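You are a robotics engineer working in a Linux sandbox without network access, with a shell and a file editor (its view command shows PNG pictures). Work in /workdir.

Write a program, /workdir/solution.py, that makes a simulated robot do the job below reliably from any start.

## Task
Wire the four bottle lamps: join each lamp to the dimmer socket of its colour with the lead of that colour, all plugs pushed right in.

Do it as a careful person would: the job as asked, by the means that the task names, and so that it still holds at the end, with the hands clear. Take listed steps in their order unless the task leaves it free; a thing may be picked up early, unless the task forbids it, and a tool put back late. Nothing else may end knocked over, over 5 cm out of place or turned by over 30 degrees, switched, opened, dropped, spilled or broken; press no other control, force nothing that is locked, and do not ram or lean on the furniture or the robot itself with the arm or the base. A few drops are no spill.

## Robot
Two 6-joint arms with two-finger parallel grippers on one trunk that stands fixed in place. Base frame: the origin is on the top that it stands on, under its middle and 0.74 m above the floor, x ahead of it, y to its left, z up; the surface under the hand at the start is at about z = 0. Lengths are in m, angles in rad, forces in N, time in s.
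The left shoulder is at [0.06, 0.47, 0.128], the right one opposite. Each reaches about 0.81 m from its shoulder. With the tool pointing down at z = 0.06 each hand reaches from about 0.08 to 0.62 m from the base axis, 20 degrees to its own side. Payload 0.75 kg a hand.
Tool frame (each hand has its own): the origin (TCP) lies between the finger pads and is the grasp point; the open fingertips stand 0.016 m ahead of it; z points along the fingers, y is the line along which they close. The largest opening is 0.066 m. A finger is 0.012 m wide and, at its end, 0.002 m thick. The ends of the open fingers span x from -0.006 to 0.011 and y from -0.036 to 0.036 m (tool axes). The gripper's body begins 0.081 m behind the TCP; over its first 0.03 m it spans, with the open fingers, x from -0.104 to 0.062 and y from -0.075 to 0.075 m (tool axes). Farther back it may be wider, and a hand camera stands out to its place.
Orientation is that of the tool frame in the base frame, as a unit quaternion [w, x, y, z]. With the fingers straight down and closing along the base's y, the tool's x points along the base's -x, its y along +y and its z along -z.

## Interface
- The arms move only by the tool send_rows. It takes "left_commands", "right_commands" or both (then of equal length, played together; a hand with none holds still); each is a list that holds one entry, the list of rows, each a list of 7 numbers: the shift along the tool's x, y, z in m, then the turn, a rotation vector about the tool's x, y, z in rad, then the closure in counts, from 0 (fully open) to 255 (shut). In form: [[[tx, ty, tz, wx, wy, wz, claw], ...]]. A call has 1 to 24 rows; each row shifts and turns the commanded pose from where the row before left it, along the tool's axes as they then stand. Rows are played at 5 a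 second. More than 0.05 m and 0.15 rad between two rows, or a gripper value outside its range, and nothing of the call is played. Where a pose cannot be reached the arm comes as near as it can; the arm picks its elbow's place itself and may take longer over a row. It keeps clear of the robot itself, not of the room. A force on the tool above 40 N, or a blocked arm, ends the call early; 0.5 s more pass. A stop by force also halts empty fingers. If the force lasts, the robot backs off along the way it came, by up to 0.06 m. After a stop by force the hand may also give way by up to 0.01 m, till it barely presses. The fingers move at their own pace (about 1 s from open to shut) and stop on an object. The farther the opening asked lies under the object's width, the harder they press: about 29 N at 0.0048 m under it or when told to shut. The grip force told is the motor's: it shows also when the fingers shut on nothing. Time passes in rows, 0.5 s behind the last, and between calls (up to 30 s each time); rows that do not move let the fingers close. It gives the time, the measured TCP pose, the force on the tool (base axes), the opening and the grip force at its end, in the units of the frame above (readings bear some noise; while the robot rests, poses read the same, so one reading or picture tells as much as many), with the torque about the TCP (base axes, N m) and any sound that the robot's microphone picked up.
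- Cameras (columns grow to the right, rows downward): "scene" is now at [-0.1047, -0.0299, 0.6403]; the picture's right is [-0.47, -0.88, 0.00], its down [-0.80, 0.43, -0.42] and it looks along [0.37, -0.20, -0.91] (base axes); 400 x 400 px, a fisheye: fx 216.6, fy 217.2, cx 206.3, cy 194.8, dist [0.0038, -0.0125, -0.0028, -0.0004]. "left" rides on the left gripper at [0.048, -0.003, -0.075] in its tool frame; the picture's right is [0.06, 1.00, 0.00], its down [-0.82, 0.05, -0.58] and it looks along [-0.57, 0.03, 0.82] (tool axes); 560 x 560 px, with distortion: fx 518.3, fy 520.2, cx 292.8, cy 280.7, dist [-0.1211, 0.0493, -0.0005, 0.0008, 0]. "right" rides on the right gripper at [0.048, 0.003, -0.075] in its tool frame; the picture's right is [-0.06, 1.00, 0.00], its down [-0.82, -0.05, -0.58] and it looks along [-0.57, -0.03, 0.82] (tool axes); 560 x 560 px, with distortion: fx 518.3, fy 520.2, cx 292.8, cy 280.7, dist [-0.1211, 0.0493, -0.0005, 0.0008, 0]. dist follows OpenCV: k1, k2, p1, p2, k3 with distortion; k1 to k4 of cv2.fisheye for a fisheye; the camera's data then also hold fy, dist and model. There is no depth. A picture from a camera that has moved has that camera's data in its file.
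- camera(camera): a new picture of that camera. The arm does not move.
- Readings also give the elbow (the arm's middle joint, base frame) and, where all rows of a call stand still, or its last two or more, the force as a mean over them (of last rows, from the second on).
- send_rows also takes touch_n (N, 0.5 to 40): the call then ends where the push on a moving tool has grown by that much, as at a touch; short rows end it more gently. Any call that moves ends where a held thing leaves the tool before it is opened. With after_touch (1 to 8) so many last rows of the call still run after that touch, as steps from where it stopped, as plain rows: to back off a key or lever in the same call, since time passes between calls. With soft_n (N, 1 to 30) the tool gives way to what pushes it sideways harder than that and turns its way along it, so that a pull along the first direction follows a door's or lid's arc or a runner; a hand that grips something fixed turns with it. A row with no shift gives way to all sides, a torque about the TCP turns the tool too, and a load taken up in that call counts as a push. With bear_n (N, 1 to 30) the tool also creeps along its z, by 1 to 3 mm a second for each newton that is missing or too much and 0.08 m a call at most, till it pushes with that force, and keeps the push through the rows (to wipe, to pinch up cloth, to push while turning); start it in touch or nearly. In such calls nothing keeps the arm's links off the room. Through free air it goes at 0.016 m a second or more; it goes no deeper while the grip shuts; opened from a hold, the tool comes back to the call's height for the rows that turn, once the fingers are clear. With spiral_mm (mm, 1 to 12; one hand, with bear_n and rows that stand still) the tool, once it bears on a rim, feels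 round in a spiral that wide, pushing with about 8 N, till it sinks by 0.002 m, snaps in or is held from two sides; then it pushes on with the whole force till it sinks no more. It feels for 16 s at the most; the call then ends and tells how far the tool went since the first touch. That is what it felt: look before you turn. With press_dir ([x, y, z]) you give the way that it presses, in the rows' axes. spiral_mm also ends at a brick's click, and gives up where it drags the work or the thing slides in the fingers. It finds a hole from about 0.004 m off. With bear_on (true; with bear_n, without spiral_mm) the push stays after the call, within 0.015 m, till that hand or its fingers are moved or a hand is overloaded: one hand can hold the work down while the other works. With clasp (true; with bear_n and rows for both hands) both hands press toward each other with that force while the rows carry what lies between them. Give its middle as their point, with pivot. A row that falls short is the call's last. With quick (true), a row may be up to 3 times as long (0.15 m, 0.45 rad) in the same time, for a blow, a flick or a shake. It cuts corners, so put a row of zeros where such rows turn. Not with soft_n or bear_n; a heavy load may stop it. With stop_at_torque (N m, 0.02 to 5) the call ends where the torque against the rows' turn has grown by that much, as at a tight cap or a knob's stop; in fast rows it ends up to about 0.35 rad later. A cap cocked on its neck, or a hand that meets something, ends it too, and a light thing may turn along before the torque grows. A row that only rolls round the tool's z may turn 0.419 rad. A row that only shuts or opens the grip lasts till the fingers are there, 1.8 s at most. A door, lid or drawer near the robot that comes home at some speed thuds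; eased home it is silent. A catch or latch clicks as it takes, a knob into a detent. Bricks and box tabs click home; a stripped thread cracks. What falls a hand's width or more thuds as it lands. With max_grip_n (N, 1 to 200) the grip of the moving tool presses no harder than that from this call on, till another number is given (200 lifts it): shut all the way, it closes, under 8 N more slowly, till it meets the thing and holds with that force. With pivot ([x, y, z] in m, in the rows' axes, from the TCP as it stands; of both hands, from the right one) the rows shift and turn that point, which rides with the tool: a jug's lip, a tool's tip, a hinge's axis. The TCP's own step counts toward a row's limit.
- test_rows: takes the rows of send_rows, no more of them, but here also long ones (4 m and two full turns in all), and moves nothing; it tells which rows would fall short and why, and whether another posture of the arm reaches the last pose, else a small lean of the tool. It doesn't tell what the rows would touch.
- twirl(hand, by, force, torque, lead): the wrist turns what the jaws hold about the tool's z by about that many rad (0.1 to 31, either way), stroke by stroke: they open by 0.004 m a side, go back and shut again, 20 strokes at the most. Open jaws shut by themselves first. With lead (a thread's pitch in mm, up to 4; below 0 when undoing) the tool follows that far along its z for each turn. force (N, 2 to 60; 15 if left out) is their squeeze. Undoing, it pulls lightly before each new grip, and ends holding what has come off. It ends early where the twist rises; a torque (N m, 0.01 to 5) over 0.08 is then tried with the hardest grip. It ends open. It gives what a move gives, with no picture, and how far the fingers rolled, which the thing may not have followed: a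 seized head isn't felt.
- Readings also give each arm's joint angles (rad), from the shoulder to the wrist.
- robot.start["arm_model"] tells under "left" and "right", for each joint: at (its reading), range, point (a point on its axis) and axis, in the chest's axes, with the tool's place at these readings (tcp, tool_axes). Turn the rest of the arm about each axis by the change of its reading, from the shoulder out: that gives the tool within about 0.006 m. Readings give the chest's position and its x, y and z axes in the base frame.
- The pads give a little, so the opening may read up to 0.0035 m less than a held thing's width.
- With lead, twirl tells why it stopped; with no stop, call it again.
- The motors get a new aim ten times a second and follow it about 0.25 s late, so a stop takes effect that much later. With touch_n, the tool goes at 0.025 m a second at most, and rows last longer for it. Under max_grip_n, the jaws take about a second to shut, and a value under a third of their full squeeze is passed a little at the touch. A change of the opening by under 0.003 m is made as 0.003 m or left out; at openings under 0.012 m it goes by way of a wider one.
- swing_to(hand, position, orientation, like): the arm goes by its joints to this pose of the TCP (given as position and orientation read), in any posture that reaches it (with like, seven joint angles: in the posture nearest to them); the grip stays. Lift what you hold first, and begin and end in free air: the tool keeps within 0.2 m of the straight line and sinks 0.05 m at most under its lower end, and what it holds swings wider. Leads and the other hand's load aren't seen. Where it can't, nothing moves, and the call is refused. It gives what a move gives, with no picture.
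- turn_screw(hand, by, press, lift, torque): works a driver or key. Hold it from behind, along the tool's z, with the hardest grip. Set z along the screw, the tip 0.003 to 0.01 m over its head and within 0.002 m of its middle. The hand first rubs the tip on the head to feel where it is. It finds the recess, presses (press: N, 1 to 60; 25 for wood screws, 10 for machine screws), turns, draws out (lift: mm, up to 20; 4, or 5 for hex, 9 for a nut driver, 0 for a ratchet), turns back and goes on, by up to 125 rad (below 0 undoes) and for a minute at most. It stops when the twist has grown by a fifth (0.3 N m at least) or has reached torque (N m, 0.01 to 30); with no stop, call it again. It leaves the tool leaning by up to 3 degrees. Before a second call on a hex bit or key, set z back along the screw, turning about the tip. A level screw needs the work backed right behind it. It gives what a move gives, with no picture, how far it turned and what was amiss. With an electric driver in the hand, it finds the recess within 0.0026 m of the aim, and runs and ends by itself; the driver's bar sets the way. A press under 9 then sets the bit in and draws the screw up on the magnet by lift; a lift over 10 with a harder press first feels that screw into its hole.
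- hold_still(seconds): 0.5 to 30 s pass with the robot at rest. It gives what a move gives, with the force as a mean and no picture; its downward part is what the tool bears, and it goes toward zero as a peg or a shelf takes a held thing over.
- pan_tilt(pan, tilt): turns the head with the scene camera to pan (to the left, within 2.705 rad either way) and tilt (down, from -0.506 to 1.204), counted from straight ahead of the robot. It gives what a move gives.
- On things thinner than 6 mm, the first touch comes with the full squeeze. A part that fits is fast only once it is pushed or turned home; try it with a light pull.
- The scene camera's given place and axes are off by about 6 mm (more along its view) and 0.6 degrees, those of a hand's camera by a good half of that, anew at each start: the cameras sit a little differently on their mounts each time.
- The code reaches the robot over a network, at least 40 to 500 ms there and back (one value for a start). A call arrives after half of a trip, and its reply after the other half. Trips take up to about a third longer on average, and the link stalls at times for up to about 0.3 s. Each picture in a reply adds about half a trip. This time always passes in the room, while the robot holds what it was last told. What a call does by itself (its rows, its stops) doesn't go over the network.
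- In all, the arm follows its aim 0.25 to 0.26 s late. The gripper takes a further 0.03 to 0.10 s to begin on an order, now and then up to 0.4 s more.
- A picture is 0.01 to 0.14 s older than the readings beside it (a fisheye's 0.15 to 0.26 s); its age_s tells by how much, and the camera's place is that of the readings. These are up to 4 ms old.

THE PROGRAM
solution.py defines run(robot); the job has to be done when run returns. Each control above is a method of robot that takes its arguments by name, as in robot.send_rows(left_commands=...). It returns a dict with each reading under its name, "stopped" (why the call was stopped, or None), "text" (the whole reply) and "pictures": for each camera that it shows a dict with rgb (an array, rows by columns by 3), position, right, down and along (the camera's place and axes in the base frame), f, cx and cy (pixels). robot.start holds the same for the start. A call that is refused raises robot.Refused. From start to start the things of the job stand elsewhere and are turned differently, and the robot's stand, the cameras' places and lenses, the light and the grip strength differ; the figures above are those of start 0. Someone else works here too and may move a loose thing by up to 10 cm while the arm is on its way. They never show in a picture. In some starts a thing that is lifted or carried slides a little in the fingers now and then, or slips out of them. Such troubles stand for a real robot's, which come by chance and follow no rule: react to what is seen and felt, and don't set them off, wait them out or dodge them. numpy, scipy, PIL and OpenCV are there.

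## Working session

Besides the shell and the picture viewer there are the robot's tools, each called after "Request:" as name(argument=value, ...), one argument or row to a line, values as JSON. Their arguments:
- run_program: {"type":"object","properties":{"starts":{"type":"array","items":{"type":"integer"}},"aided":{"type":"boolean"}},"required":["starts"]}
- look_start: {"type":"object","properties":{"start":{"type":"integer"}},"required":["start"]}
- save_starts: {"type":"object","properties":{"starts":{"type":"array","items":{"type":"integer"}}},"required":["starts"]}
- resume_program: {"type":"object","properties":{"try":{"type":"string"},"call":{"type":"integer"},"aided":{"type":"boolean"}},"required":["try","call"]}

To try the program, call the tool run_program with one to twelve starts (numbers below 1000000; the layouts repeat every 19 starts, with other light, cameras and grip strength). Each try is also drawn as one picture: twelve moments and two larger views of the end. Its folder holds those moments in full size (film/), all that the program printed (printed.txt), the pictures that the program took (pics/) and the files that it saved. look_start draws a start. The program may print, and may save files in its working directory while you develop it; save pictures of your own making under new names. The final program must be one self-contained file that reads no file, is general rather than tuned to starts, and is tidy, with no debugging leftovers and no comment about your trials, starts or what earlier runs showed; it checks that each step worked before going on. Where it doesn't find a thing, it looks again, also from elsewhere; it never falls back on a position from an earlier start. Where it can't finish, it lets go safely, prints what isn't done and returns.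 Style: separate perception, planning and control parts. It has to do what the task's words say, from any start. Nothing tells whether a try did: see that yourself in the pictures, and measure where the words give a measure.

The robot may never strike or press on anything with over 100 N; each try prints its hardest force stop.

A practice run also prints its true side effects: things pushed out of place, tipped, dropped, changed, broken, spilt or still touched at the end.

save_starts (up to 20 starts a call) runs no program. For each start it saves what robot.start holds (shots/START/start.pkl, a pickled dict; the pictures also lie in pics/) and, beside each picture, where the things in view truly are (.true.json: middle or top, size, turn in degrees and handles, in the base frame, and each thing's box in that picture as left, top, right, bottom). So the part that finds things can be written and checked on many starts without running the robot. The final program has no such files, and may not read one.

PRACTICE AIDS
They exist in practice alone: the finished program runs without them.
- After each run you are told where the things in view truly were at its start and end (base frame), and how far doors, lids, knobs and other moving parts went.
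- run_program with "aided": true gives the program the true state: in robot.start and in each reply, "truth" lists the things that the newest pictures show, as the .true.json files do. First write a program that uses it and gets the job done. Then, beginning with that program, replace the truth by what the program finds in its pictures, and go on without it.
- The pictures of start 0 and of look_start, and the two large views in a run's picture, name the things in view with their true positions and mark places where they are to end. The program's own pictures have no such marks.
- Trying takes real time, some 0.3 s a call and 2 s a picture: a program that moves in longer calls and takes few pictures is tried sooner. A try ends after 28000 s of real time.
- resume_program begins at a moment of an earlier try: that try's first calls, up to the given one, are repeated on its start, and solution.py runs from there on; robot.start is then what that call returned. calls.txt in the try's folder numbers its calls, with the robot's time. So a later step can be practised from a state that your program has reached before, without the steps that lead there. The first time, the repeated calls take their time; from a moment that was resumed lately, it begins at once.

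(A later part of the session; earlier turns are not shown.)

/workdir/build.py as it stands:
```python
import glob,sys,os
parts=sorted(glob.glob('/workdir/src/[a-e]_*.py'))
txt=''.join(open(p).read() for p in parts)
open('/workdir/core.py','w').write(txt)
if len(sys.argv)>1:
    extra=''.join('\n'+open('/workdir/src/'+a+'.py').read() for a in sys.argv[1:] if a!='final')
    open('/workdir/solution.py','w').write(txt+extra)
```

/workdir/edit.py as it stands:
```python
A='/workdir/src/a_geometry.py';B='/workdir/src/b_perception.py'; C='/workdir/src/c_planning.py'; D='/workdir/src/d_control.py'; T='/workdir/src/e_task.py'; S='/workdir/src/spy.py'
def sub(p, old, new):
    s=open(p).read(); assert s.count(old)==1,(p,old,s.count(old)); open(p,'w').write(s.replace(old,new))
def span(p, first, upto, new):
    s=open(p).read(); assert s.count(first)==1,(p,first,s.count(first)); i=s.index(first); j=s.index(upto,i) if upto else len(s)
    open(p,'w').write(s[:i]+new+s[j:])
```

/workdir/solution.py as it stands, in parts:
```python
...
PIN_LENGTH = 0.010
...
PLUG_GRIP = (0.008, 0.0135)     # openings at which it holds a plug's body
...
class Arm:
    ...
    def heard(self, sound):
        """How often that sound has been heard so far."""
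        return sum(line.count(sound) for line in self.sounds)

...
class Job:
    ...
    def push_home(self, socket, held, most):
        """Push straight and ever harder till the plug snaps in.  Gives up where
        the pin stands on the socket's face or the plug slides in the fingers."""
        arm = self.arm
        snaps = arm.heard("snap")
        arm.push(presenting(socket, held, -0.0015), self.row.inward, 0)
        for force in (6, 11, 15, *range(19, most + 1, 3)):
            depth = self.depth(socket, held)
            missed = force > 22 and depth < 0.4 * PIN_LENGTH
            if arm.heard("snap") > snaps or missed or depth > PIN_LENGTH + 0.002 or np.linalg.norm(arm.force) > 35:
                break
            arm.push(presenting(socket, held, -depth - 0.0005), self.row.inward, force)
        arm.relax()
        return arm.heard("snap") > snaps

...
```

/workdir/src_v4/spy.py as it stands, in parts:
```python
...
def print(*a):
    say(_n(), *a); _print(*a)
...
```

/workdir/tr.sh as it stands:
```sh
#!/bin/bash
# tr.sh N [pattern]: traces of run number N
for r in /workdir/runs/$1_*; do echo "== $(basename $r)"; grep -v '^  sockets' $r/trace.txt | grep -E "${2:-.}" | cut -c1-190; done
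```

Request:
run_program(
  starts=[101,104,107,110,113,116],
)

```text
start 101: the program ran to its end; ended at 623 s after 541 calls; force stops 0; side effects: none; picture: runs/019_start101/film.png
truly, at the start (base frame, m): pink lead middle [0.234, -0.107, 0.004]; yellow lead middle [0.242, -0.087, 0.003]; yellow plug middle [0.304, -0.183, 0.007], turned -126.0 degrees; blue lead middle [0.237, -0.262, 0.003]; blue plug middle [0.348, -0.24, 0.006], turned -104.0 degrees; blue plug middle [0.325, -0.333, 0.006], turned -104.0 degrees; green lead middle [0.207, -0.324, 0.004]; green plug middle [0.317, -0.292, 0.006], turned -99.0 degrees; green plug middle [0.301, -0.388, 0.006], turned -100.0 degrees; sorter base middle [0.315, 0.39, 0.051], turned -90.0 degrees; coin sorter leaflet middle [0.584, 0.39, 0.133], turned -90.0 degrees; green coin tube middle [0.208, 0.498, 0.035], turned 90.0 degrees; purple coin tube middle [0.208, 0.444, 0.035], turned 90.0 degrees; pink coin tube middle [0.208, 0.39, 0.035], turned 90.0 degrees; tube holder middle [0.208, 0.39, 0.007], turned -90.0 degrees; blue coin tube middle [0.208, 0.336, 0.035], turned 90.0 degrees
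truly, at the end (base frame, m): pink lead middle [0.315, -0.087, 0.016]; pink plug middle [0.406, -0.192, 0.032], turned -91.0 degrees; yellow lead middle [0.305, -0.117, 0.015]; yellow plug middle [0.407, -0.075, 0.032], turned -90.0 degrees; yellow plug middle [0.407, -0.156, 0.032], turned -91.0 degrees; blue lead middle [0.305, -0.3, 0.017]; blue plug middle [0.406, -0.264, 0.032], turned -91.0 degrees; blue plug middle [0.406, -0.345, 0.033], turned -90.0 degrees; green lead middle [0.314, -0.331, 0.021]; green plug middle [0.407, -0.228, 0.033], turned -90.0 degrees; sorter base middle [0.315, 0.39, 0.051], turned -90.0 degrees; coin sorter leaflet middle [0.584, 0.39, 0.133], turned -90.0 degrees; green coin tube middle [0.208, 0.498, 0.035], turned 90.0 degrees; purple coin tube middle [0.208, 0.444, 0.035], turned 90.0 degrees; pink coin tube middle [0.208, 0.39, 0.035], turned 90.0 degrees; tube holder middle [0.208, 0.39, 0.007], turned -90.0 degrees
setback: the pink plug does not show between the fingers
setback: the yellow plug does not show between the fingers
setback: the pink plug does not show between the fingers
All four lamps are wired to the dimmer.

start 104: the program ran to its end; ended at 707 s after 607 calls; force stops 0; side effects: none; picture: runs/019_start104/film.png
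truly, at the start (base frame, m): pink lead middle [0.165, 0.008, 0.003]; yellow lead middle [0.249, -0.157, 0.004]; yellow plug middle [0.355, -0.173, 0.007], turned -72.0 degrees; blue lead middle [0.261, -0.241, 0.004]; blue plug middle [0.37, -0.236, 0.006], turned -112.0 degrees; blue plug middle [0.346, -0.318, 0.006], turned -111.0 degrees; green lead middle [0.343, -0.425, 0.003]; green plug middle [0.452, -0.391, 0.006], turned -98.0 degrees; green plug middle [0.439, -0.486, 0.006], turned -98.0 degrees; coin sorter leaflet middle [0.584, 0.39, 0.133], turned -90.0 degrees; sorter base middle [0.315, 0.39, 0.051], turned -90.0 degrees; green coin tube middle [0.208, 0.498, 0.035], turned 90.0 degrees; purple coin tube middle [0.208, 0.444, 0.035], turned 90.0 degrees; pink coin tube middle [0.208, 0.39, 0.035], turned 90.0 degrees; blue coin tube middle [0.208, 0.336, 0.035], turned 90.0 degrees; tube holder middle [0.208, 0.39, 0.007], turned -90.0 degrees
truly, at the end (base frame, m): pink lead middle [0.315, -0.089, 0.019]; pink plug middle [0.406, -0.192, 0.033], turned -91.0 degrees; yellow lead middle [0.311, -0.143, 0.017]; yellow plug middle [0.407, -0.075, 0.032], turned -90.0 degrees; yellow plug middle [0.406, -0.156, 0.032], turned -90.0 degrees; blue lead middle [0.32, -0.264, 0.019]; blue plug middle [0.407, -0.264, 0.032], turned -91.0 degrees; blue plug middle [0.407, -0.345, 0.032], turned -91.0 degrees; green lead middle [0.315, -0.329, 0.021]; green plug middle [0.407, -0.228, 0.032], turned -90.0 degrees; coin sorter leaflet middle [0.584, 0.39, 0.133], turned -90.0 degrees; sorter base middle [0.315, 0.39, 0.051], turned -90.0 degrees; green coin tube middle [0.208, 0.498, 0.035], turned 90.0 degrees; purple coin tube middle [0.208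, 0.444, 0.035], turned 90.0 degrees; pink coin tube middle [0.208, 0.39, 0.035], turned 90.0 degrees; blue coin tube middle [0.208, 0.336, 0.035], turned 90.0 degrees
setback: the yellow plug does not show between the fingers
setback: the yellow plug does not show between the fingers
setback: the green plug does not show between the fingers
All four lamps are wired to the dimmer.

start 107: the program ran to its end; ended at 877 s after 703 calls; force stops 0; side effects: none; picture: runs/019_start107/film.png
truly, at the start (base frame, m): pink lead middle [0.274, 0.065, 0.003]; yellow lead middle [0.254, -0.124, 0.003]; yellow plug middle [0.365, -0.099, 0.006], turned -103.0 degrees; yellow plug middle [0.345, -0.193, 0.006], turned -103.0 degrees; blue lead middle [0.28, -0.29, 0.003]; blue plug middle [0.381, -0.239, 0.006], turned -88.0 degrees; blue plug middle [0.384, -0.335, 0.006], turned -88.0 degrees; green lead middle [0.337, -0.431, 0.003]; green plug middle [0.444, -0.393, 0.006], turned -95.0 degrees; sorter base middle [0.315, 0.39, 0.051], turned -90.0 degrees; coin sorter leaflet middle [0.584, 0.39, 0.133], turned -90.0 degrees; green coin tube middle [0.208, 0.498, 0.035], turned 90.0 degrees; purple coin tube middle [0.208, 0.444, 0.035], turned 90.0 degrees; pink coin tube middle [0.208, 0.39, 0.035], turned 90.0 degrees; tube holder middle [0.208, 0.39, 0.007], turned -90.0 degrees; blue coin tube middle [0.208, 0.336, 0.035], turned 90.0 degrees
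truly, at the end (base frame, m): pink lead middle [0.315, -0.086, 0.018]; pink plug middle [0.407, -0.192, 0.032], turned -91.0 degrees; yellow lead middle [0.315, -0.09, 0.017]; yellow plug middle [0.407, -0.075, 0.032], turned -90.0 degrees; yellow plug middle [0.406, -0.156, 0.032], turned -90.0 degrees; blue lead middle [0.305, -0.305, 0.016]; blue plug middle [0.407, -0.264, 0.032], turned -90.0 degrees; blue plug middle [0.406, -0.345, 0.032], turned -90.0 degrees; green lead middle [0.314, -0.33, 0.022]; green plug middle [0.407, -0.228, 0.033], turned -91.0 degrees; sorter base middle [0.315, 0.39, 0.051], turned -90.0 degrees; coin sorter leaflet middle [0.584, 0.39, 0.133], turned -90.0 degrees; green coin tube middle [0.208, 0.498, 0.035], turned 90.0 degrees; purple coin tube middle [0.208, 0.444, 0.035], turned 90.0 degrees; pink coin tube middle [0.208, 0.39, 0.035], turned 90.0 degrees; tube holder middle [0.208, 0.39, 0.007], turned -90.0 degrees
setback: the pink plug does not show between the fingers
setback: the green plug does not show between the fingers
setback: the yellow plug does not show between the fingers
All four lamps are wired to the dimmer.

start 110: the program ran to its end; ended at 705 s after 575 calls; force stops 0; side effects: none; picture: runs/019_start110/film.png
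truly, at the start (base frame, m): pink lead middle [0.268, -0.006, 0.003]; yellow lead middle [0.204, -0.255, 0.004]; yellow plug middle [0.307, -0.271, 0.006], turned -68.0 degrees; blue lead middle [0.255, -0.259, 0.003]; blue plug middle [0.366, -0.237, 0.006], turned -107.0 degrees; blue plug middle [0.341, -0.338, 0.006], turned -107.0 degrees; green lead middle [0.239, -0.506, 0.003]; green plug middle [0.307, -0.414, 0.006], turned -62.0 degrees; green plug middle [0.352, -0.499, 0.006], turned -62.0 degrees; coin sorter leaflet middle [0.584, 0.39, 0.133], turned -90.0 degrees; sorter base middle [0.315, 0.39, 0.051], turned -90.0 degrees; green coin tube middle [0.208, 0.498, 0.035], turned 90.0 degrees; purple coin tube middle [0.208, 0.444, 0.035], turned 90.0 degrees; pink coin tube middle [0.208, 0.39, 0.035], turned 90.0 degrees; tube holder middle [0.208, 0.39, 0.007], turned -90.0 degrees; blue coin tube middle [0.208, 0.336, 0.035], turned 90.0 degrees
truly, at the end (base frame, m): pink lead middle [0.316, -0.089, 0.015]; pink plug middle [0.406, -0.192, 0.032], turned -90.0 degrees; yellow lead middle [0.305, -0.116, 0.018]; yellow plug middle [0.407, -0.156, 0.033], turned -90.0 degrees; blue lead middle [0.305, -0.305, 0.017]; blue plug middle [0.406, -0.264, 0.033], turned -90.0 degrees; blue plug middle [0.407, -0.345, 0.032], turned -90.0 degrees; green lead middle [0.314, -0.33, 0.022]; green plug middle [0.406, -0.228, 0.033], turned -90.0 degrees; coin sorter leaflet middle [0.584, 0.39, 0.133], turned -90.0 degrees; sorter base middle [0.315, 0.39, 0.051], turned -90.0 degrees; green coin tube middle [0.208, 0.498, 0.035], turned 90.0 degrees; purple coin tube middle [0.208, 0.444, 0.035], turned 90.0 degrees; pink coin tube middle [0.208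, 0.39, 0.035], turned 90.0 degrees; tube holder middle [0.208, 0.39, 0.007], turned -90.0 degrees; blue coin tube middle [0.208, 0.336, 0.035], turned 90.0 degrees
setback: the yellow plug does not show between the fingers
setback: the blue plug does not show between the fingers
setback: the pink plug does not show between the fingers
All four lamps are wired to the dimmer.

start 113: the program ran to its end; ended at 688 s after 620 calls; force stops 0; side effects: none; picture: runs/019_start113/film.png
truly, at the start (base frame, m): pink lead middle [0.297, 0.12, 0.003]; pink plug middle [0.411, 0.108, 0.006], turned -123.0 degrees; yellow lead middle [0.269, -0.099, 0.003]; blue lead middle [0.221, -0.325, 0.003]; blue plug middle [0.295, -0.238, 0.006], turned -65.0 degrees; blue plug middle [0.335, -0.326, 0.006], turned -65.0 degrees; green lead middle [0.265, -0.457, 0.003]; green plug middle [0.376, -0.429, 0.006], turned -101.0 degrees; green plug middle [0.358, -0.523, 0.006], turned -101.0 degrees; coin sorter leaflet middle [0.584, 0.39, 0.133], turned -90.0 degrees; sorter base middle [0.315, 0.39, 0.051], turned -90.0 degrees; green coin tube middle [0.208, 0.498, 0.035], turned 90.0 degrees; purple coin tube middle [0.208, 0.444, 0.035], turned 90.0 degrees; pink coin tube middle [0.208, 0.39, 0.035], turned 90.0 degrees; tube holder middle [0.208, 0.39, 0.007], turned -90.0 degrees; blue coin tube middle [0.208, 0.336, 0.035], turned 90.0 degrees
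truly, at the end (base frame, m): pink lead middle [0.315, -0.089, 0.02]; pink plug middle [0.407, -0.192, 0.032], turned -90.0 degrees; yellow lead middle [0.305, -0.116, 0.016]; yellow plug middle [0.407, -0.075, 0.032], turned -90.0 degrees; yellow plug middle [0.407, -0.156, 0.032], turned -90.0 degrees; blue lead middle [0.305, -0.303, 0.016]; blue plug middle [0.406, -0.264, 0.033], turned -90.0 degrees; blue plug middle [0.407, -0.345, 0.032], turned -90.0 degrees; green lead middle [0.314, -0.331, 0.021]; green plug middle [0.406, -0.228, 0.032], turned -91.0 degrees; coin sorter leaflet middle [0.584, 0.39, 0.133], turned -90.0 degrees; sorter base middle [0.315, 0.39, 0.051], turned -90.0 degrees; green coin tube middle [0.208, 0.498, 0.035], turned 90.0 degrees; purple coin tube middle [0.208, 0.444, 0.035], turned 90.0 degrees; pink coin tube middle [0.208, 0.39, 0.035], turned 90.0 degrees; tube holder middle [0.208, 0.39, 0.007], turned -90.0 degrees
setback: the yellow plug does not show between the fingers
setback: the green plug does not show between the fingers
setback: the green plug does not show between the fingers
All four lamps are wired to the dimmer.

start 116: the program ran to its end; ended at 614 s after 563 calls; force stops 0; side effects: none; picture: runs/019_start116/film.png
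truly, at the start (base frame, m): pink lead middle [0.239, 0.023, 0.003]; yellow lead middle [0.228, -0.211, 0.004]; yellow plug middle [0.338, -0.183, 0.006], turned -101.0 degrees; yellow plug middle [0.321, -0.277, 0.006], turned -101.0 degrees; blue lead middle [0.233, -0.261, 0.003]; blue plug middle [0.339, -0.219, 0.006], turned -94.0 degrees; blue plug middle [0.333, -0.315, 0.006], turned -94.0 degrees; green lead middle [0.286, -0.512, 0.003]; green plug middle [0.374, -0.44, 0.006], turned -75.0 degrees; green plug middle [0.398, -0.533, 0.006], turned -75.0 degrees; sorter base middle [0.315, 0.39, 0.051], turned -90.0 degrees; coin sorter leaflet middle [0.584, 0.39, 0.133], turned -90.0 degrees; green coin tube middle [0.208, 0.498, 0.035], turned 90.0 degrees; purple coin tube middle [0.208, 0.444, 0.035], turned 90.0 degrees; pink coin tube middle [0.208, 0.39, 0.035], turned 90.0 degrees; tube holder middle [0.208, 0.39, 0.007], turned -90.0 degrees
truly, at the end (base frame, m): pink lead middle [0.315, -0.088, 0.018]; pink plug middle [0.407, -0.192, 0.032], turned -91.0 degrees; yellow lead middle [0.305, -0.11, 0.017]; yellow plug middle [0.407, -0.075, 0.032], turned -90.0 degrees; yellow plug middle [0.407, -0.156, 0.033], turned -91.0 degrees; blue lead middle [0.305, -0.301, 0.016]; blue plug middle [0.407, -0.264, 0.032], turned -90.0 degrees; blue plug middle [0.407, -0.345, 0.033], turned -90.0 degrees; green lead middle [0.314, -0.331, 0.021]; green plug middle [0.407, -0.228, 0.032], turned -90.0 degrees; sorter base middle [0.315, 0.39, 0.051], turned -90.0 degrees; coin sorter leaflet middle [0.584, 0.39, 0.133], turned -90.0 degrees; green coin tube middle [0.208, 0.498, 0.035], turned 90.0 degrees; purple coin tube middle [0.208,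 0.444, 0.035], turned 90.0 degrees; pink coin tube middle [0.208, 0.39, 0.035], turned 90.0 degrees; tube holder middle [0.208, 0.39, 0.007], turned -90.0 degrees
setback: the yellow plug does not show between the fingers
setback: the blue plug does not show between the fingers
setback: the blue plug does not show between the fingers
All four lamps are wired to the dimmer.
```

```bash
cd /workdir && ./tr.sh 019 'SLIP|gave|FAIL|DRAW|NO STEP|cpu|not done|Error|ARM|sockets 8' | cut -c1-160; for s in 101 107; do grep -A2 SLIP runs/019_start$s/trace.txt | cut -c1-140; done
```

```text
== 019_start101
  [57] SLIP at [ 334.7 -139.7   66.6]
  [99] SLIP at [ 366.5 -156.5   45. ]
  [109] push FAIL roll 0 [-1.5  0.2 -0.5] -> [16.4 -3.8  4.7] 5 4 7
  [147] SLIP at [334.7 -18.4  72.5]
[539] sockets 8 g:-0.5 b:-0.8 p:0.4 y:-0.3 g:-0.6 b:-0.2 p:-0.6 y:-0.8 []
cpu 58 s; sounds []
== 019_start104
  [123] SLIP at [ 372.4 -152.1   42.8]
  [131] push FAIL roll 0 [-1.5  0.1 -0.3] -> [15.4 -3.3  5. ] 5 3 6
  [216] SLIP at [346.5 -72.3  58.3]
  [300] SLIP at [ 348.9 -426.2   66.5]
[605] sockets 8 g:-1.3 b:-1.4 p:-0.7 y:0.3 g:-1.1 b:-0.8 p:-0.2 y:-0.1 []
cpu 69 s; sounds []
== 019_start107
  [251] SLIP at [343.8  12.   58.9]
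  [326] SLIP at [ 365.7 -438.7   45.2]
  [336] push FAIL roll 24 [-2.3 -0.5 -0.6] -> [19.   0.4  7.6] 7 5 6
  [427] SLIP at [362.1 -75.8  45.2]
  [437] push FAIL roll 0 [-1.1  1.   1. ] -> [19.4 -5.9  4.3] 4 4 3
[701] sockets 8 g:-0.2 b:-0.4 b:-0.4 p:-0.4 y:-1.2 g:-1.4 p:-0.2 y:-0.4 []
cpu 78 s; sounds []
== 019_start110
  [140] SLIP at [ 328.4 -128.8   69.9]
  [274] SLIP at [ 343.7 -275.6   68.8]
  [364] SLIP at [350.2   2.9  60.7]
[573] sockets 8 g:-0.6 b:-0.1 p:0.4 g:-0.1 b:-0.7 y:-0.8 y:-0.6 p:0.3 []
cpu 59 s; sounds []
== 019_start113
  [60] SLIP at [ 367.  -166.5   52.3]
  [70] push FAIL roll 0 [-1.6  1.6  0.2] -> [15.8 -4.5  4.2] 5 5 5
  [114] SLIP at [ 393.8 -238.    43.9]
  [121] push FAIL roll 0 [-2.3  0.   0.3] -> [13.4 -1.3  5.9] 5 5 5
  [160] SLIP at [ 359.7 -238.    57.1]
[618] sockets 8 g:-0.1 b:-0.4 b:-0.4 p:0.1 y:-0.0 g:0.1 p:0.3 y:0.4 []
cpu 75 s; sounds []
== 019_start116
  [226] SLIP at [ 344.5 -193.    75.7]
  [315] SLIP at [ 347.9 -354.5   60.2]
  [352] SLIP at [ 349.  -353.3   78.2]
[561] sockets 8 g:-0.6 b:-0.9 p:1.1 y:-0.3 g:0.2 b:-0.2 p:-0.2 y:0.4 []
cpu 63 s; sounds []
  [57] SLIP at [ 334.7 -139.7   66.6]
[62] setback: the pink plug does not show between the fingers
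[83] sockets 0  []
--
  [99] SLIP at [ 366.5 -156.5   45. ]
  [109] push FAIL roll 0 [-1.5  0.2 -0.5] -> [16.4 -3.8  4.7] 5 4 7
[115] setback: the yellow plug does not show between the fingers
--
  [147] SLIP at [334.7 -18.4  72.5]
[152] setback: the pink plug does not show between the fingers
[173] sockets 0  []
  [251] SLIP at [343.8  12.   58.9]
[255] setback: the pink plug does not show between the fingers
[276] sockets 2 b:-0.7 b:-0.9 []
--
  [326] SLIP at [ 365.7 -438.7   45.2]
  [336] push FAIL roll 24 [-2.3 -0.5 -0.6] -> [19.   0.4  7.6] 7 5 6
[342] setback: the green plug does not show between the fingers
--
  [427] SLIP at [362.1 -75.8  45.2]
  [437] push FAIL roll 0 [-1.1  1.   1. ] -> [19.4 -5.9  4.3] 4 4 3
[443] setback: the yellow plug does not show between the fingers
```

```bash
cd /workdir && python3 - <<'E'
from edit import *
sub(T,"""            if arm.heard("snap") > snaps or missed or depth > PIN_LENGTH + 0.002 or np.linalg.norm(arm.force) > 35:
""","""            slipped = depth > PIN_LENGTH + 0.002 or arm.width < PLUG_GRIP[0]
            if arm.heard("snap") > snaps or missed or slipped or np.linalg.norm(arm.force) > 35:
""")
E
python3 build.py final && cp -r src src_v5 && cp solution.py final_v5.py && python3 -c "import solution" && md5sum solution.py && wc -l solution.py && grep -n -i -E 'open\(|pickle|truth|debug|trial|start [0-9]|imwrite|TODO' solution.py; grep -n 'print(' solution.py; grep -n '#' solution.py | grep -v -- '-----' | cut -c1-150
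```

```text
663113cb1eeed948659bb0ee8a9ccc30  solution.py
1846 solution.py
1823:                print("setback:", setback)
1841:            print("gave up:", error)
1844:        print("not done: the %s plug is not in its %s socket" % (colour, socket))
1846:        print("All four lamps are wired to the dimmer.")
24:# The things of the job (m).
28:PLUG_HALF = 0.013           # half the length of a plug's body
32:LINK = 0.01                 # spacing of the points that stand for a cord
33:ARCH = ([0.03, 0.17], [0.033, 0.003])   # a plugged cord's height by its distance from the row
35:# The arm and its hand (m, tool axes).
36:FOOT = (0.105, 0.14)        # radius and height of the arm's foot
38:PLUG_GRIP = (0.008, 0.0135)     # openings at which it holds a plug's body
44:# Geometry
133:        self.side_room = np.inf     # how far out from the arm's foot a wall may stand
228:# Perception
429:    BOTTLE_BACK = 0.035     # from a lamp's socket to its axis
499:    frame: np.ndarray       # middle of the body, x toward the pin
780:        self.sightings = []     # (joint angles, landmark, pixel)
781:        self.places = {}        # landmark -> place
838:# Planning
841:WAIST_LIMIT = 1.32          # beyond this turn the arm meets the robot's own frame
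842:ELBOW_RANGE = (0.35, 2.98)  # neither stretched nor folded onto itself
843:WRIST_BEND = 0.14           # a straighter wrist would whirl the forearm round
845:PAD = np.array([0.002, 0.0, 0.012])     # where the fingers hold a plug
847:HOVER = 0.025               # height over a grip at which the hand looks again
848:RELEASE = 0.022             # opening that lets go of a plug in its socket
849:CARRY = 0.05                # height at which a plug passes over the others
861:    box_points((-0.03, 0.03), (-0.075, 0.075), (-0.111, -0.081)),      # finger rail
862:    box_points((0.03, 0.062), (-0.025, 0.025), (-0.111, -0.075)),      # camera
863:    box_points((-0.104, -0.03), (-0.023, 0.023), (-0.14, -0.092)),     # bracket
865:    box_points((-0.04, 0.04), (-0.04, 0.04), (-0.24, -0.125), 0.027)])  # wrist
904:    BOTTLE = ([0.0, 0.145, 0.19, 0.21], [0.032, 0.032, 0.016, 0.016])   # heights, radii
1069:    frame: np.ndarray       # of the plug or the cord, x toward the pin
1070:    run: float              # from the plug along the cord; 0 on the plug
1071:    offset: np.ndarray      # of the fingers from that frame
1085:        return frame @ pose(place=(0.0015, 0, -0.0005))     # closing squeezes it forward a little
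1101:    TILTS = {40: 0.0, 30: 0.0, 20: 0.1, 47: 0.4}        # degrees: cost
1104:    SLIDES = {-0.002: 0.0, -0.007: 0.12, 0.003: 0.2}    # along the plug: cost
1160:    # ---- the order
1193:    # ---- grips
1236:    # ---- moves
1359:# Control
1369:    PLAY = np.array([2.7, 6.0, 8.0, 1.5, 1.5, 1.0]) * 1e-3      # half of each joint's dead band (rad)
1370:    SAG = np.array([0, 13.5, 0, 0, 0, 0]) * 1e-3                 # the band's middle
1371:    PLAY_BY_REACH, SAG_BY_REACH = 0.027, -0.063                  # what the shoulder adds for each m of reach
1372:    STIFFNESS = np.array([200, 200, 250, 100, 130, 1000.0])      # N m per rad
1382:        self.aim = self.q.copy()        # the commanded pose, as joint angles
1383:        self.lead = np.zeros(6)         # how far the joints lately trailed more than expected
1487:# The job
1494:    ATTEMPTS = ((0, 0, 25), (0, 0, 28), (0, -0.002, 28),        # aim aside and up (m), hardest push (N)
1501:        self.plugged = {}       # socket -> how many pops had been heard when its plug snapped in
1502:        self.retreat = None     # where to lay down what the hand holds
1504:    # ---- moving and looking
1534:    # ---- finding the sockets
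1592:    # ---- looking at the leads
1630:    # ---- handling a lead
1658:        if arm.force[2] > 7:        # the fingertips bear on the table
1794:    # ---- the whole job
1822:            except (Setback, ValueError) as setback:      # a fit that breaks down raises ValueError
1840:        except Exception as error:      # whatever went wrong, the hand still has to let go
```

Request:
run_program(
  starts=[20001,20002,20003,20004,20005,20006,20007,20008,20009,20010],
)

```text
start 20001: the program ran to its end; ended at 92 s after 97 calls; force stops 0; side effects: none; picture: runs/020_start20001/film.png
truly, at the start (base frame, m): pink lead middle [0.245, 0.032, 0.003]; yellow lead middle [0.244, -0.109, 0.004]; blue lead middle [0.245, -0.106, 0.005]; blue plug middle [0.327, -0.185, 0.006], turned -114.0 degrees; green lead middle [0.216, -0.282, 0.003]; green plug middle [0.326, -0.251, 0.006], turned -99.0 degrees; green plug middle [0.31, -0.346, 0.006], turned -99.0 degrees; sorter base middle [0.315, 0.44, 0.051], turned -90.0 degrees; coin sorter leaflet middle [0.584, 0.44, 0.133], turned -90.0 degrees; pink coin tube middle [0.208, 0.44, 0.035], turned 90.0 degrees; purple coin tube middle [0.208, 0.494, 0.035], turned 90.0 degrees; green coin tube middle [0.208, 0.548, 0.035], turned 90.0 degrees; blue coin tube middle [0.208, 0.386, 0.035], turned 90.0 degrees; tube holder middle [0.208, 0.44, 0.007], turned -90.0 degrees; yellow coin tube middle [0.208, 0.332, 0.035], turned 90.0 degrees; bottle-top hopper middle [0.235, 0.225, 0.028], turned 90.0 degrees
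truly, at the end (base frame, m): pink lead middle [0.245, 0.032, 0.003]; yellow lead middle [0.244, -0.109, 0.004]; yellow plug middle [0.331, -0.03, 0.006], turned -71.0 degrees; yellow plug middle [0.357, -0.137, 0.006], turned -80.0 degrees; blue lead middle [0.245, -0.106, 0.005]; blue plug middle [0.358, -0.097, 0.006], turned -107.0 degrees; blue plug middle [0.327, -0.185, 0.006], turned -114.0 degrees; green lead middle [0.216, -0.282, 0.003]; green plug middle [0.326, -0.251, 0.006], turned -99.0 degrees; green plug middle [0.31, -0.346, 0.006], turned -99.0 degrees; sorter base middle [0.315, 0.44, 0.051], turned -90.0 degrees; coin sorter leaflet middle [0.584, 0.44, 0.133], turned -90.0 degrees; pink coin tube middle [0.208, 0.44, 0.035], turned 90.0 degrees; purple coin tube middle [0.208, 0.494, 0.035], turned 90.0 degrees; green coin tube middle [0.208, 0.548, 0.035], turned 90.0 degrees; blue coin tube middle [0.208, 0.386, 0.035], turned 90.0 degrees
gave up: the sockets could not all be placed
not done: the pink plug is not in its lamp socket
not done: the pink plug is not in its dimmer socket
not done: the yellow plug is not in its lamp socket
not done: the yellow plug is not in its dimmer socket
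not done: the green plug is not in its lamp socket
not done: the green plug is not in its dimmer socket
not done: the blue plug is not in its lamp socket
not done: the blue plug is not in its dimmer socket

start 20002: the program ran to its end; ended at 622 s after 564 calls; force stops 0; side effects: none; picture: runs/020_start20002/film.png
truly, at the start (base frame, m): pink lead middle [0.167, -0.109, 0.005]; pink plug middle [0.267, -0.149, 0.006], turned -83.0 degrees; yellow lead middle [0.276, -0.072, 0.003]; blue lead middle [0.202, -0.213, 0.004]; blue plug middle [0.311, -0.213, 0.006], turned -118.0 degrees; blue plug middle [0.278, -0.304, 0.006], turned -114.0 degrees; green lead middle [0.256, -0.411, 0.003]; green plug middle [0.354, -0.353, 0.006], turned -84.0 degrees; green plug middle [0.363, -0.448, 0.006], turned -84.0 degrees; sorter base middle [0.315, 0.39, 0.051], turned -90.0 degrees; coin sorter leaflet middle [0.584, 0.39, 0.133], turned -90.0 degrees; green coin tube middle [0.208, 0.498, 0.035], turned 90.0 degrees; purple coin tube middle [0.208, 0.444, 0.035], turned 90.0 degrees; pink coin tube middle [0.208, 0.39, 0.035], turned 90.0 degrees; tube holder middle [0.208, 0.39, 0.007], turned -90.0 degrees; blue coin tube middle [0.208, 0.336, 0.035], turned 90.0 degrees
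truly, at the end (base frame, m): pink lead middle [0.316, -0.083, 0.021]; pink plug middle [0.407, -0.192, 0.032], turned -90.0 degrees; yellow lead middle [0.305, -0.115, 0.016]; yellow plug middle [0.407, -0.075, 0.032], turned -91.0 degrees; yellow plug middle [0.407, -0.156, 0.032], turned -90.0 degrees; blue lead middle [0.305, -0.297, 0.016]; blue plug middle [0.407, -0.264, 0.033], turned -89.0 degrees; blue plug middle [0.406, -0.345, 0.032], turned -90.0 degrees; green lead middle [0.315, -0.332, 0.019]; green plug middle [0.407, -0.228, 0.032], turned -89.0 degrees; sorter base middle [0.315, 0.39, 0.051], turned -90.0 degrees; coin sorter leaflet middle [0.584, 0.39, 0.133], turned -90.0 degrees; green coin tube middle [0.208, 0.498, 0.035], turned 90.0 degrees; purple coin tube middle [0.208, 0.444, 0.035], turned 90.0 degrees; pink coin tube middle [0.208, 0.39, 0.035], turned 90.0 degrees; tube holder middle [0.208, 0.39, 0.007], turned -90.0 degrees
All four lamps are wired to the dimmer.

start 20003: the program ran to its end; ended at 564 s after 516 calls; force stops 0; side effects: none; picture: runs/020_start20003/film.png
truly, at the start (base frame, m): pink lead middle [0.268, -0.006, 0.003]; yellow lead middle [0.204, -0.255, 0.004]; blue lead middle [0.255, -0.259, 0.003]; blue plug middle [0.341, -0.338, 0.006], turned -107.0 degrees; green lead middle [0.239, -0.506, 0.003]; green plug middle [0.307, -0.414, 0.006], turned -62.0 degrees; green plug middle [0.352, -0.499, 0.006], turned -62.0 degrees; sorter base middle [0.315, 0.39, 0.051], turned -90.0 degrees; coin sorter leaflet middle [0.584, 0.39, 0.133], turned -90.0 degrees; green coin tube middle [0.208, 0.498, 0.035], turned 90.0 degrees; purple coin tube middle [0.208, 0.444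, 0.035], turned 90.0 degrees; pink coin tube middle [0.208, 0.39, 0.035], turned 90.0 degrees; tube holder middle [0.208, 0.39, 0.007], turned -90.0 degrees; blue coin tube middle [0.208, 0.336, 0.035], turned 90.0 degrees; yellow coin tube middle [0.208, 0.282, 0.035], turned 90.0 degrees; bottle-top hopper middle [0.235, 0.175, 0.028], turned 90.0 degrees
truly, at the end (base frame, m): pink lead middle [0.316, -0.089, 0.016]; pink plug middle [0.406, -0.192, 0.033], turned -91.0 degrees; yellow lead middle [0.304, -0.114, 0.017]; yellow plug middle [0.407, -0.075, 0.033], turned -90.0 degrees; yellow plug middle [0.406, -0.156, 0.032], turned -91.0 degrees; blue lead middle [0.305, -0.305, 0.017]; blue plug middle [0.406, -0.264, 0.032], turned -90.0 degrees; blue plug middle [0.406, -0.345, 0.032], turned -90.0 degrees; green lead middle [0.314, -0.329, 0.022]; green plug middle [0.406, -0.228, 0.032], turned -90.0 degrees; sorter base middle [0.315, 0.39, 0.051], turned -90.0 degrees; coin sorter leaflet middle [0.584, 0.39, 0.133], turned -90.0 degrees; green coin tube middle [0.208, 0.498, 0.035], turned 90.0 degrees; purple coin tube middle [0.208, 0.444, 0.035], turned 90.0 degrees; pink coin tube middle [0.208, 0.39, 0.035], turned 90.0 degrees; tube holder middle [0.208, 0.39, 0.007], turned -90.0 degrees
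setback: the green plug sits too badly in the fingers for its lamp
All four lamps are wired to the dimmer.

start 20004: the program ran to its end; ended at 732 s after 585 calls; force stops 0; side effects: none; picture: runs/020_start20004/film.png
truly, at the start (base frame, m): pink lead middle [0.287, -0.025, 0.003]; yellow lead middle [0.199, -0.185, 0.003]; yellow plug middle [0.311, -0.17, 0.006], turned -108.0 degrees; yellow plug middle [0.282, -0.262, 0.006], turned -108.0 degrees; blue lead middle [0.275, -0.369, 0.003]; blue plug middle [0.379, -0.323, 0.006], turned -91.0 degrees; blue plug middle [0.378, -0.419, 0.006], turned -91.0 degrees; green lead middle [0.249, -0.317, 0.004]; green plug middle [0.359, -0.279, 0.006], turned -98.0 degrees; green plug middle [0.346, -0.374, 0.006], turned -98.0 degrees; sorter base middle [0.315, 0.39, 0.051], turned -90.0 degrees; coin sorter leaflet middle [0.584, 0.39, 0.133], turned -90.0 degrees; green coin tube middle [0.208, 0.498, 0.035], turned 90.0 degrees; purple coin tube middle [0.208, 0.444, 0.035], turned 90.0 degrees; pink coin tube middle [0.208, 0.39, 0.035], turned 90.0 degrees; tube holder middle [0.208, 0.39, 0.007], turned -90.0 degrees
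truly, at the end (base frame, m): pink lead middle [0.315, -0.088, 0.02]; pink plug middle [0.407, -0.192, 0.032], turned -91.0 degrees; yellow lead middle [0.305, -0.113, 0.016]; yellow plug middle [0.407, -0.075, 0.032], turned -90.0 degrees; yellow plug middle [0.407, -0.156, 0.032], turned -90.0 degrees; blue lead middle [0.305, -0.303, 0.017]; blue plug middle [0.406, -0.264, 0.033], turned -91.0 degrees; blue plug middle [0.407, -0.345, 0.032], turned -90.0 degrees; green lead middle [0.315, -0.334, 0.022]; green plug middle [0.407, -0.228, 0.033], turned -91.0 degrees; sorter base middle [0.315, 0.39, 0.051], turned -90.0 degrees; coin sorter leaflet middle [0.584, 0.39, 0.133], turned -90.0 degrees; green coin tube middle [0.208, 0.498, 0.035], turned 90.0 degrees; purple coin tube middle [0.208, 0.444, 0.035], turned 90.0 degrees; pink coin tube middle [0.208, 0.39, 0.035], turned 90.0 degrees; tube holder middle [0.208, 0.39, 0.007], turned -90.0 degrees
All four lamps are wired to the dimmer.

start 20005: the program ran to its end; ended at 512 s after 455 calls; force stops 0; side effects: none; picture: runs/020_start20005/film.png
truly, at the start (base frame, m): pink lead middle [0.232, -0.04, 0.003]; yellow lead middle [0.263, -0.192, 0.003]; yellow plug middle [0.376, -0.192, 0.006], turned -115.0 degrees; yellow plug middle [0.337, -0.28, 0.006], turned -113.0 degrees; blue lead middle [0.194, -0.277, 0.004]; blue plug middle [0.293, -0.216, 0.006], turned -83.0 degrees; blue plug middle [0.3, -0.321, 0.006], turned -88.0 degrees; green lead middle [0.27, -0.492, 0.003]; green plug middle [0.347, -0.408, 0.006], turned -68.0 degrees; green plug middle [0.384, -0.497, 0.006], turned -68.0 degrees; coin sorter leaflet middle [0.584, 0.39, 0.133],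 turned -90.0 degrees; sorter base middle [0.315, 0.39, 0.051], turned -90.0 degrees; green coin tube middle [0.208, 0.498, 0.035], turned 90.0 degrees; purple coin tube middle [0.208, 0.444, 0.035], turned 90.0 degrees; pink coin tube middle [0.208, 0.39, 0.035], turned 90.0 degrees; blue coin tube middle [0.208, 0.336, 0.035], turned 90.0 degrees
truly, at the end (base frame, m): pink lead middle [0.315, -0.089, 0.019]; pink plug middle [0.406, -0.192, 0.032], turned -90.0 degrees; yellow lead middle [0.305, -0.116, 0.016]; yellow plug middle [0.407, -0.075, 0.032], turned -90.0 degrees; yellow plug middle [0.407, -0.156, 0.032], turned -90.0 degrees; blue lead middle [0.305, -0.305, 0.017]; blue plug middle [0.407, -0.264, 0.033], turned -90.0 degrees; blue plug middle [0.407, -0.345, 0.033], turned -90.0 degrees; green lead middle [0.314, -0.33, 0.022]; green plug middle [0.407, -0.228, 0.032], turned -90.0 degrees; coin sorter leaflet middle [0.584, 0.39, 0.133], turned -90.0 degrees; sorter base middle [0.315, 0.39, 0.051], turned -90.0 degrees; green coin tube middle [0.208, 0.498, 0.035], turned 90.0 degrees; purple coin tube middle [0.208, 0.444, 0.035], turned 90.0 degrees; pink coin tube middle [0.208, 0.39, 0.035], turned 90.0 degrees; blue coin tube middle [0.208, 0.336, 0.035], turned 90.0 degrees
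All four lamps are wired to the dimmer.

start 20006: the program ran to its end; ended at 574 s after 521 calls; force stops 0; side effects: cs funnel tipped; cs funnel was pushed out of place; picture: runs/020_start20006/film.png
truly, at the start (base frame, m): pink lead middle [0.297, 0.12, 0.003]; yellow lead middle [0.269, -0.099, 0.003]; blue lead middle [0.221, -0.325, 0.003]; blue plug middle [0.295, -0.238, 0.006], turned -65.0 degrees; blue plug middle [0.335, -0.326, 0.006], turned -65.0 degrees; green lead middle [0.266, -0.457, 0.003]; green plug middle [0.376, -0.429, 0.006], turned -101.0 degrees; green plug middle [0.358, -0.523, 0.006], turned -101.0 degrees; coin sorter leaflet middle [0.584, 0.39, 0.133], turned -90.0 degrees; sorter base middle [0.315, 0.39, 0.051], turned -90.0 degrees; green coin tube middle [0.208, 0.498, 0.035], turned 90.0 degrees; purple coin tube middle [0.208, 0.444, 0.035], turned 90.0 degrees; pink coin tube middle [0.208, 0.39, 0.035], turned 90.0 degrees; blue coin tube middle [0.208, 0.336, 0.035], turned 90.0 degrees; tube holder middle [0.208, 0.39, 0.007], turned -90.0 degrees; yellow coin tube middle [0.208, 0.282, 0.035], turned 90.0 degrees
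truly, at the end (base frame, m): pink lead middle [0.315, -0.089, 0.019]; pink plug middle [0.407, -0.192, 0.032], turned -90.0 degrees; yellow lead middle [0.305, -0.116, 0.016]; yellow plug middle [0.407, -0.075, 0.032], turned -91.0 degrees; yellow plug middle [0.407, -0.156, 0.032], turned -90.0 degrees; blue lead middle [0.305, -0.299, 0.016]; blue plug middle [0.406, -0.264, 0.033], turned -91.0 degrees; blue plug middle [0.407, -0.345, 0.032], turned -91.0 degrees; green lead middle [0.315, -0.33, 0.018]; green plug middle [0.407, -0.228, 0.032], turned -90.0 degrees; coin sorter leaflet middle [0.584, 0.39, 0.133], turned -90.0 degrees; sorter base middle [0.315, 0.39, 0.051], turned -90.0 degrees; green coin tube middle [0.208, 0.498, 0.035], turned 90.0 degrees; purple coin tube middle [0.208, 0.444, 0.035], turned 90.0 degrees; pink coin tube middle [0.208, 0.39, 0.035], turned 90.0 degrees; blue coin tube middle [0.208, 0.336, 0.035], turned 90.0 degrees
All four lamps are wired to the dimmer.

start 20007: the program ran to its end; ended at 558 s after 487 calls; force stops 0; side effects: none; picture: runs/020_start20007/film.png
truly, at the start (base frame, m): pink lead middle [0.188, -0.016, 0.003]; yellow lead middle [0.223, -0.23, 0.004]; yellow plug middle [0.322, -0.27, 0.006], turned -75.0 degrees; blue lead middle [0.189, -0.156, 0.003]; blue plug middle [0.278, -0.227, 0.006], turned -103.0 degrees; green lead middle [0.262, -0.385, 0.003]; green plug middle [0.362, -0.331, 0.006], turned -87.0 degrees; green plug middle [0.367, -0.426, 0.006], turned -87.0 degrees; coin sorter leaflet middle [0.584, 0.39, 0.133], turned -90.0 degrees; sorter base middle [0.315, 0.39, 0.051], turned -90.0 degrees; green coin tube middle [0.208, 0.498,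 0.035], turned 90.0 degrees; purple coin tube middle [0.208, 0.444, 0.035], turned 90.0 degrees; pink coin tube middle [0.208, 0.39, 0.035], turned 90.0 degrees; tube holder middle [0.208, 0.39, 0.007], turned -90.0 degrees; blue coin tube middle [0.208, 0.336, 0.035], turned 90.0 degrees; yellow coin tube middle [0.208, 0.282, 0.035], turned 90.0 degrees
truly, at the end (base frame, m): pink lead middle [0.315, -0.088, 0.021]; pink plug middle [0.407, -0.192, 0.032], turned -91.0 degrees; yellow lead middle [0.305, -0.115, 0.016]; yellow plug middle [0.407, -0.075, 0.032], turned -90.0 degrees; yellow plug middle [0.407, -0.156, 0.032], turned -90.0 degrees; blue lead middle [0.305, -0.306, 0.017]; blue plug middle [0.407, -0.264, 0.032], turned -91.0 degrees; blue plug middle [0.407, -0.345, 0.032], turned -90.0 degrees; green lead middle [0.315, -0.33, 0.017]; green plug middle [0.407, -0.228, 0.033], turned -89.0 degrees; coin sorter leaflet middle [0.584, 0.39, 0.133], turned -90.0 degrees; sorter base middle [0.315, 0.39, 0.051], turned -90.0 degrees; green coin tube middle [0.208, 0.498, 0.035], turned 90.0 degrees; purple coin tube middle [0.208, 0.444, 0.035], turned 90.0 degrees; pink coin tube middle [0.208, 0.39, 0.035], turned 90.0 degrees; tube holder middle [0.208, 0.39, 0.007], turned -90.0 degrees
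All four lamps are wired to the dimmer.

start 20008: the program ran to its end; ended at 494 s after 434 calls; force stops 0; side effects: none; picture: runs/020_start20008/film.png
truly, at the start (base frame, m): pink lead middle [0.168, -0.032, 0.003]; yellow lead middle [0.275, -0.045, 0.003]; yellow plug middle [0.35, -0.13, 0.006], turned -114.0 degrees; blue lead middle [0.215, -0.235, 0.003]; blue plug middle [0.313, -0.177, 0.006], turned -84.0 degrees; blue plug middle [0.322, -0.273, 0.006], turned -84.0 degrees; green lead middle [0.237, -0.365, 0.003]; green plug middle [0.351, -0.357, 0.006], turned -111.0 degrees; green plug middle [0.316, -0.446, 0.006], turned -111.0 degrees; sorter base middle [0.315, 0.44, 0.051], turned -90.0 degrees; coin sorter leaflet middle [0.584, 0.44, 0.133], turned -90.0 degrees; pink coin tube middle [0.208, 0.44, 0.035], turned 90.0 degrees; purple coin tube middle [0.208, 0.494, 0.035], turned 90.0 degrees; green coin tube middle [0.208, 0.548, 0.035], turned 90.0 degrees; blue coin tube middle [0.208, 0.386, 0.035], turned 90.0 degrees; tube holder middle [0.208, 0.44, 0.007], turned -90.0 degrees
truly, at the end (base frame, m): pink lead middle [0.315, -0.039, 0.02]; pink plug middle [0.407, -0.142, 0.032], turned -91.0 degrees; yellow lead middle [0.305, -0.063, 0.015]; yellow plug middle [0.407, -0.025, 0.032], turned -90.0 degrees; yellow plug middle [0.407, -0.106, 0.032], turned -90.0 degrees; blue lead middle [0.305, -0.253, 0.015]; blue plug middle [0.407, -0.214, 0.032], turned -91.0 degrees; blue plug middle [0.406, -0.295, 0.031], turned -89.0 degrees; green lead middle [0.315, -0.279, 0.021]; green plug middle [0.407, -0.178, 0.032], turned -91.0 degrees; sorter base middle [0.315, 0.44, 0.051], turned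 -90.0 degrees; coin sorter leaflet middle [0.584, 0.44, 0.133], turned -90.0 degrees; pink coin tube middle [0.208, 0.44, 0.035], turned 90.0 degrees; purple coin tube middle [0.208, 0.494, 0.035], turned 90.0 degrees; green coin tube middle [0.208, 0.548, 0.035], turned 90.0 degrees; blue coin tube middle [0.208, 0.386, 0.035], turned 90.0 degrees
All four lamps are wired to the dimmer.

start 20009: the program ran to its end; ended at 611 s after 547 calls; force stops 0; side effects: none; picture: runs/020_start20009/film.png
truly, at the start (base frame, m): pink lead middle [0.239, 0.023, 0.003]; yellow lead middle [0.228, -0.211, 0.004]; blue lead middle [0.233, -0.261, 0.003]; blue plug middle [0.333, -0.315, 0.006], turned -94.0 degrees; green lead middle [0.286, -0.512, 0.003]; green plug middle [0.374, -0.44, 0.006], turned -75.0 degrees; green plug middle [0.398, -0.533, 0.006], turned -75.0 degrees; coin sorter leaflet middle [0.584, 0.39, 0.133], turned -90.0 degrees; sorter base middle [0.315, 0.39, 0.051], turned -90.0 degrees; green coin tube middle [0.208, 0.498, 0.035], turned 90.0 degrees; purple coin tube middle [0.208, 0.444, 0.035], turned 90.0 degrees; pink coin tube middle [0.208, 0.39, 0.035], turned 90.0 degrees; blue coin tube middle [0.208, 0.336, 0.035], turned 90.0 degrees; tube holder middle [0.208, 0.39, 0.007], turned -90.0 degrees; yellow coin tube middle [0.208, 0.282, 0.035], turned 90.0 degrees; bottle-top hopper middle [0.235, 0.175, 0.028], turned 90.0 degrees
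truly, at the end (base frame, m): pink lead middle [0.315, -0.088, 0.019]; pink plug middle [0.407, -0.192, 0.032], turned -91.0 degrees; yellow lead middle [0.305, -0.111, 0.016]; yellow plug middle [0.407, -0.075, 0.032], turned -90.0 degrees; yellow plug middle [0.407, -0.156, 0.032], turned -90.0 degrees; blue lead middle [0.305, -0.308, 0.016]; blue plug middle [0.406, -0.264, 0.032], turned -90.0 degrees; blue plug middle [0.406, -0.345, 0.032], turned -90.0 degrees; green lead middle [0.315, -0.33, 0.019]; green plug middle [0.406, -0.228, 0.032], turned -90.0 degrees; coin sorter leaflet middle [0.584, 0.39, 0.133], turned -90.0 degrees; sorter base middle [0.315, 0.39, 0.051], turned -90.0 degrees; green coin tube middle [0.208, 0.498, 0.035], turned 90.0 degrees; purple coin tube middle [0.208, 0.444, 0.035], turned 90.0 degrees; pink coin tube middle [0.208, 0.39, 0.035], turned 90.0 degrees; blue coin tube middle [0.208, 0.336, 0.035], turned 90.0 degrees
All four lamps are wired to the dimmer.

start 20010: the program ran to its end; ended at 614 s after 492 calls; force stops 0; side effects: none; picture: runs/020_start20010/film.png
truly, at the start (base frame, m): pink lead middle [0.185, -0.023, 0.003]; yellow lead middle [0.198, -0.143, 0.004]; blue lead middle [0.27, -0.198, 0.003]; blue plug middle [0.37, -0.253, 0.006], turned -94.0 degrees; green lead middle [0.316, -0.359, 0.003]; green plug middle [0.428, -0.339, 0.006], turned -105.0 degrees; green plug middle [0.403, -0.432, 0.006], turned -105.0 degrees; coin sorter leaflet middle [0.584, 0.44, 0.133], turned -90.0 degrees; sorter base middle [0.315, 0.44, 0.051], turned -90.0 degrees; pink coin tube middle [0.208, 0.44, 0.035], turned 90.0 degrees; purple coin tube middle [0.208, 0.494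, 0.035], turned 90.0 degrees; green coin tube middle [0.208, 0.548, 0.035], turned 90.0 degrees; blue coin tube middle [0.208, 0.386, 0.035], turned 90.0 degrees; tube holder middle [0.208, 0.44, 0.007], turned -90.0 degrees; yellow coin tube middle [0.208, 0.332, 0.035], turned 90.0 degrees; bottle-top hopper middle [0.235, 0.225, 0.028], turned 90.0 degrees
truly, at the end (base frame, m): pink lead middle [0.314, -0.039, 0.021]; pink plug middle [0.406, -0.142, 0.033], turned -90.0 degrees; yellow lead middle [0.305, -0.066, 0.016]; yellow plug middle [0.407, -0.106, 0.032], turned -90.0 degrees; blue lead middle [0.305, -0.249, 0.016]; blue plug middle [0.407, -0.214, 0.032], turned -90.0 degrees; blue plug middle [0.407, -0.295, 0.033], turned -91.0 degrees; green lead middle [0.314, -0.282, 0.021]; green plug middle [0.407, -0.178, 0.032], turned -90.0 degrees; coin sorter leaflet middle [0.584, 0.44, 0.133], turned -90.0 degrees; sorter base middle [0.315, 0.44, 0.051], turned -90.0 degrees; pink coin tube middle [0.208, 0.44, 0.035], turned 90.0 degrees; purple coin tube middle [0.208, 0.494, 0.035], turned 90.0 degrees; green coin tube middle [0.208, 0.548, 0.035], turned 90.0 degrees; blue coin tube middle [0.208, 0.386, 0.035], turned 90.0 degrees; tube holder middle [0.208, 0.44, 0.007], turned -90.0 degrees
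All four lamps are wired to the dimmer.
```

```bash
cd /workdir && ls runs/020_start20001 runs/020_start20001/pics | head -30; ls runs/020_start20001/pics | wc -l; cat runs/020_start20001/pics/$(ls runs/020_start20001/pics | grep right.json | head -2 | tail -1); head -5 runs/020_start20001/calls.txt | cut -c1-200
python3 - <<'E'
import glob,cv2,numpy as np
f=sorted(glob.glob('/workdir/runs/020_start20001/pics/*right.png'))
print(len(f))
ims=[cv2.resize(cv2.imread(p),(330,330),interpolation=cv2.INTER_AREA) for p in f[:12]]
while len(ims)%4: ims.append(ims[0]*0)
cv2.imwrite('/workdir/view/a.png',np.vstack([np.hstack(ims[i:i+4]) for i in range(0,len(ims),4)]))
E
```

```text
runs/020_start20001:
calls.txt
film
film.png
pics
printed.txt
solution.py

runs/020_start20001/pics:
000_left.json
000_left.png
000_right.json
000_right.png
000_scene.json
000_scene.png
003_right.json
003_right.png
007_right.json
007_right.png
010_right.json
010_right.png
012_right.json
012_right.png
016_right.json
016_right.png
019_right.json
019_right.png
022_right.json
022_right.png
026_right.json
72
{"position": [0.1788, -0.414, 0.2936], "right": [-0.221, 0.9753, -0.0016], "down": [0.8019, 0.1827, 0.569], "along": [0.5551, 0.1244, -0.8224], "f": 518.3, "cx": 292.8, "cy": 280.7, "fy": 520.2, "dist": [-0.1211, 0.0493, -0.0005, 0.0008, 0], "model": "radial", "age_s": 0.052}1 0.4 s test_rows
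2 2.3 s send_rows
3 2.4 s camera
4 2.5 s test_rows
5 6.1 s send_rows
34
```

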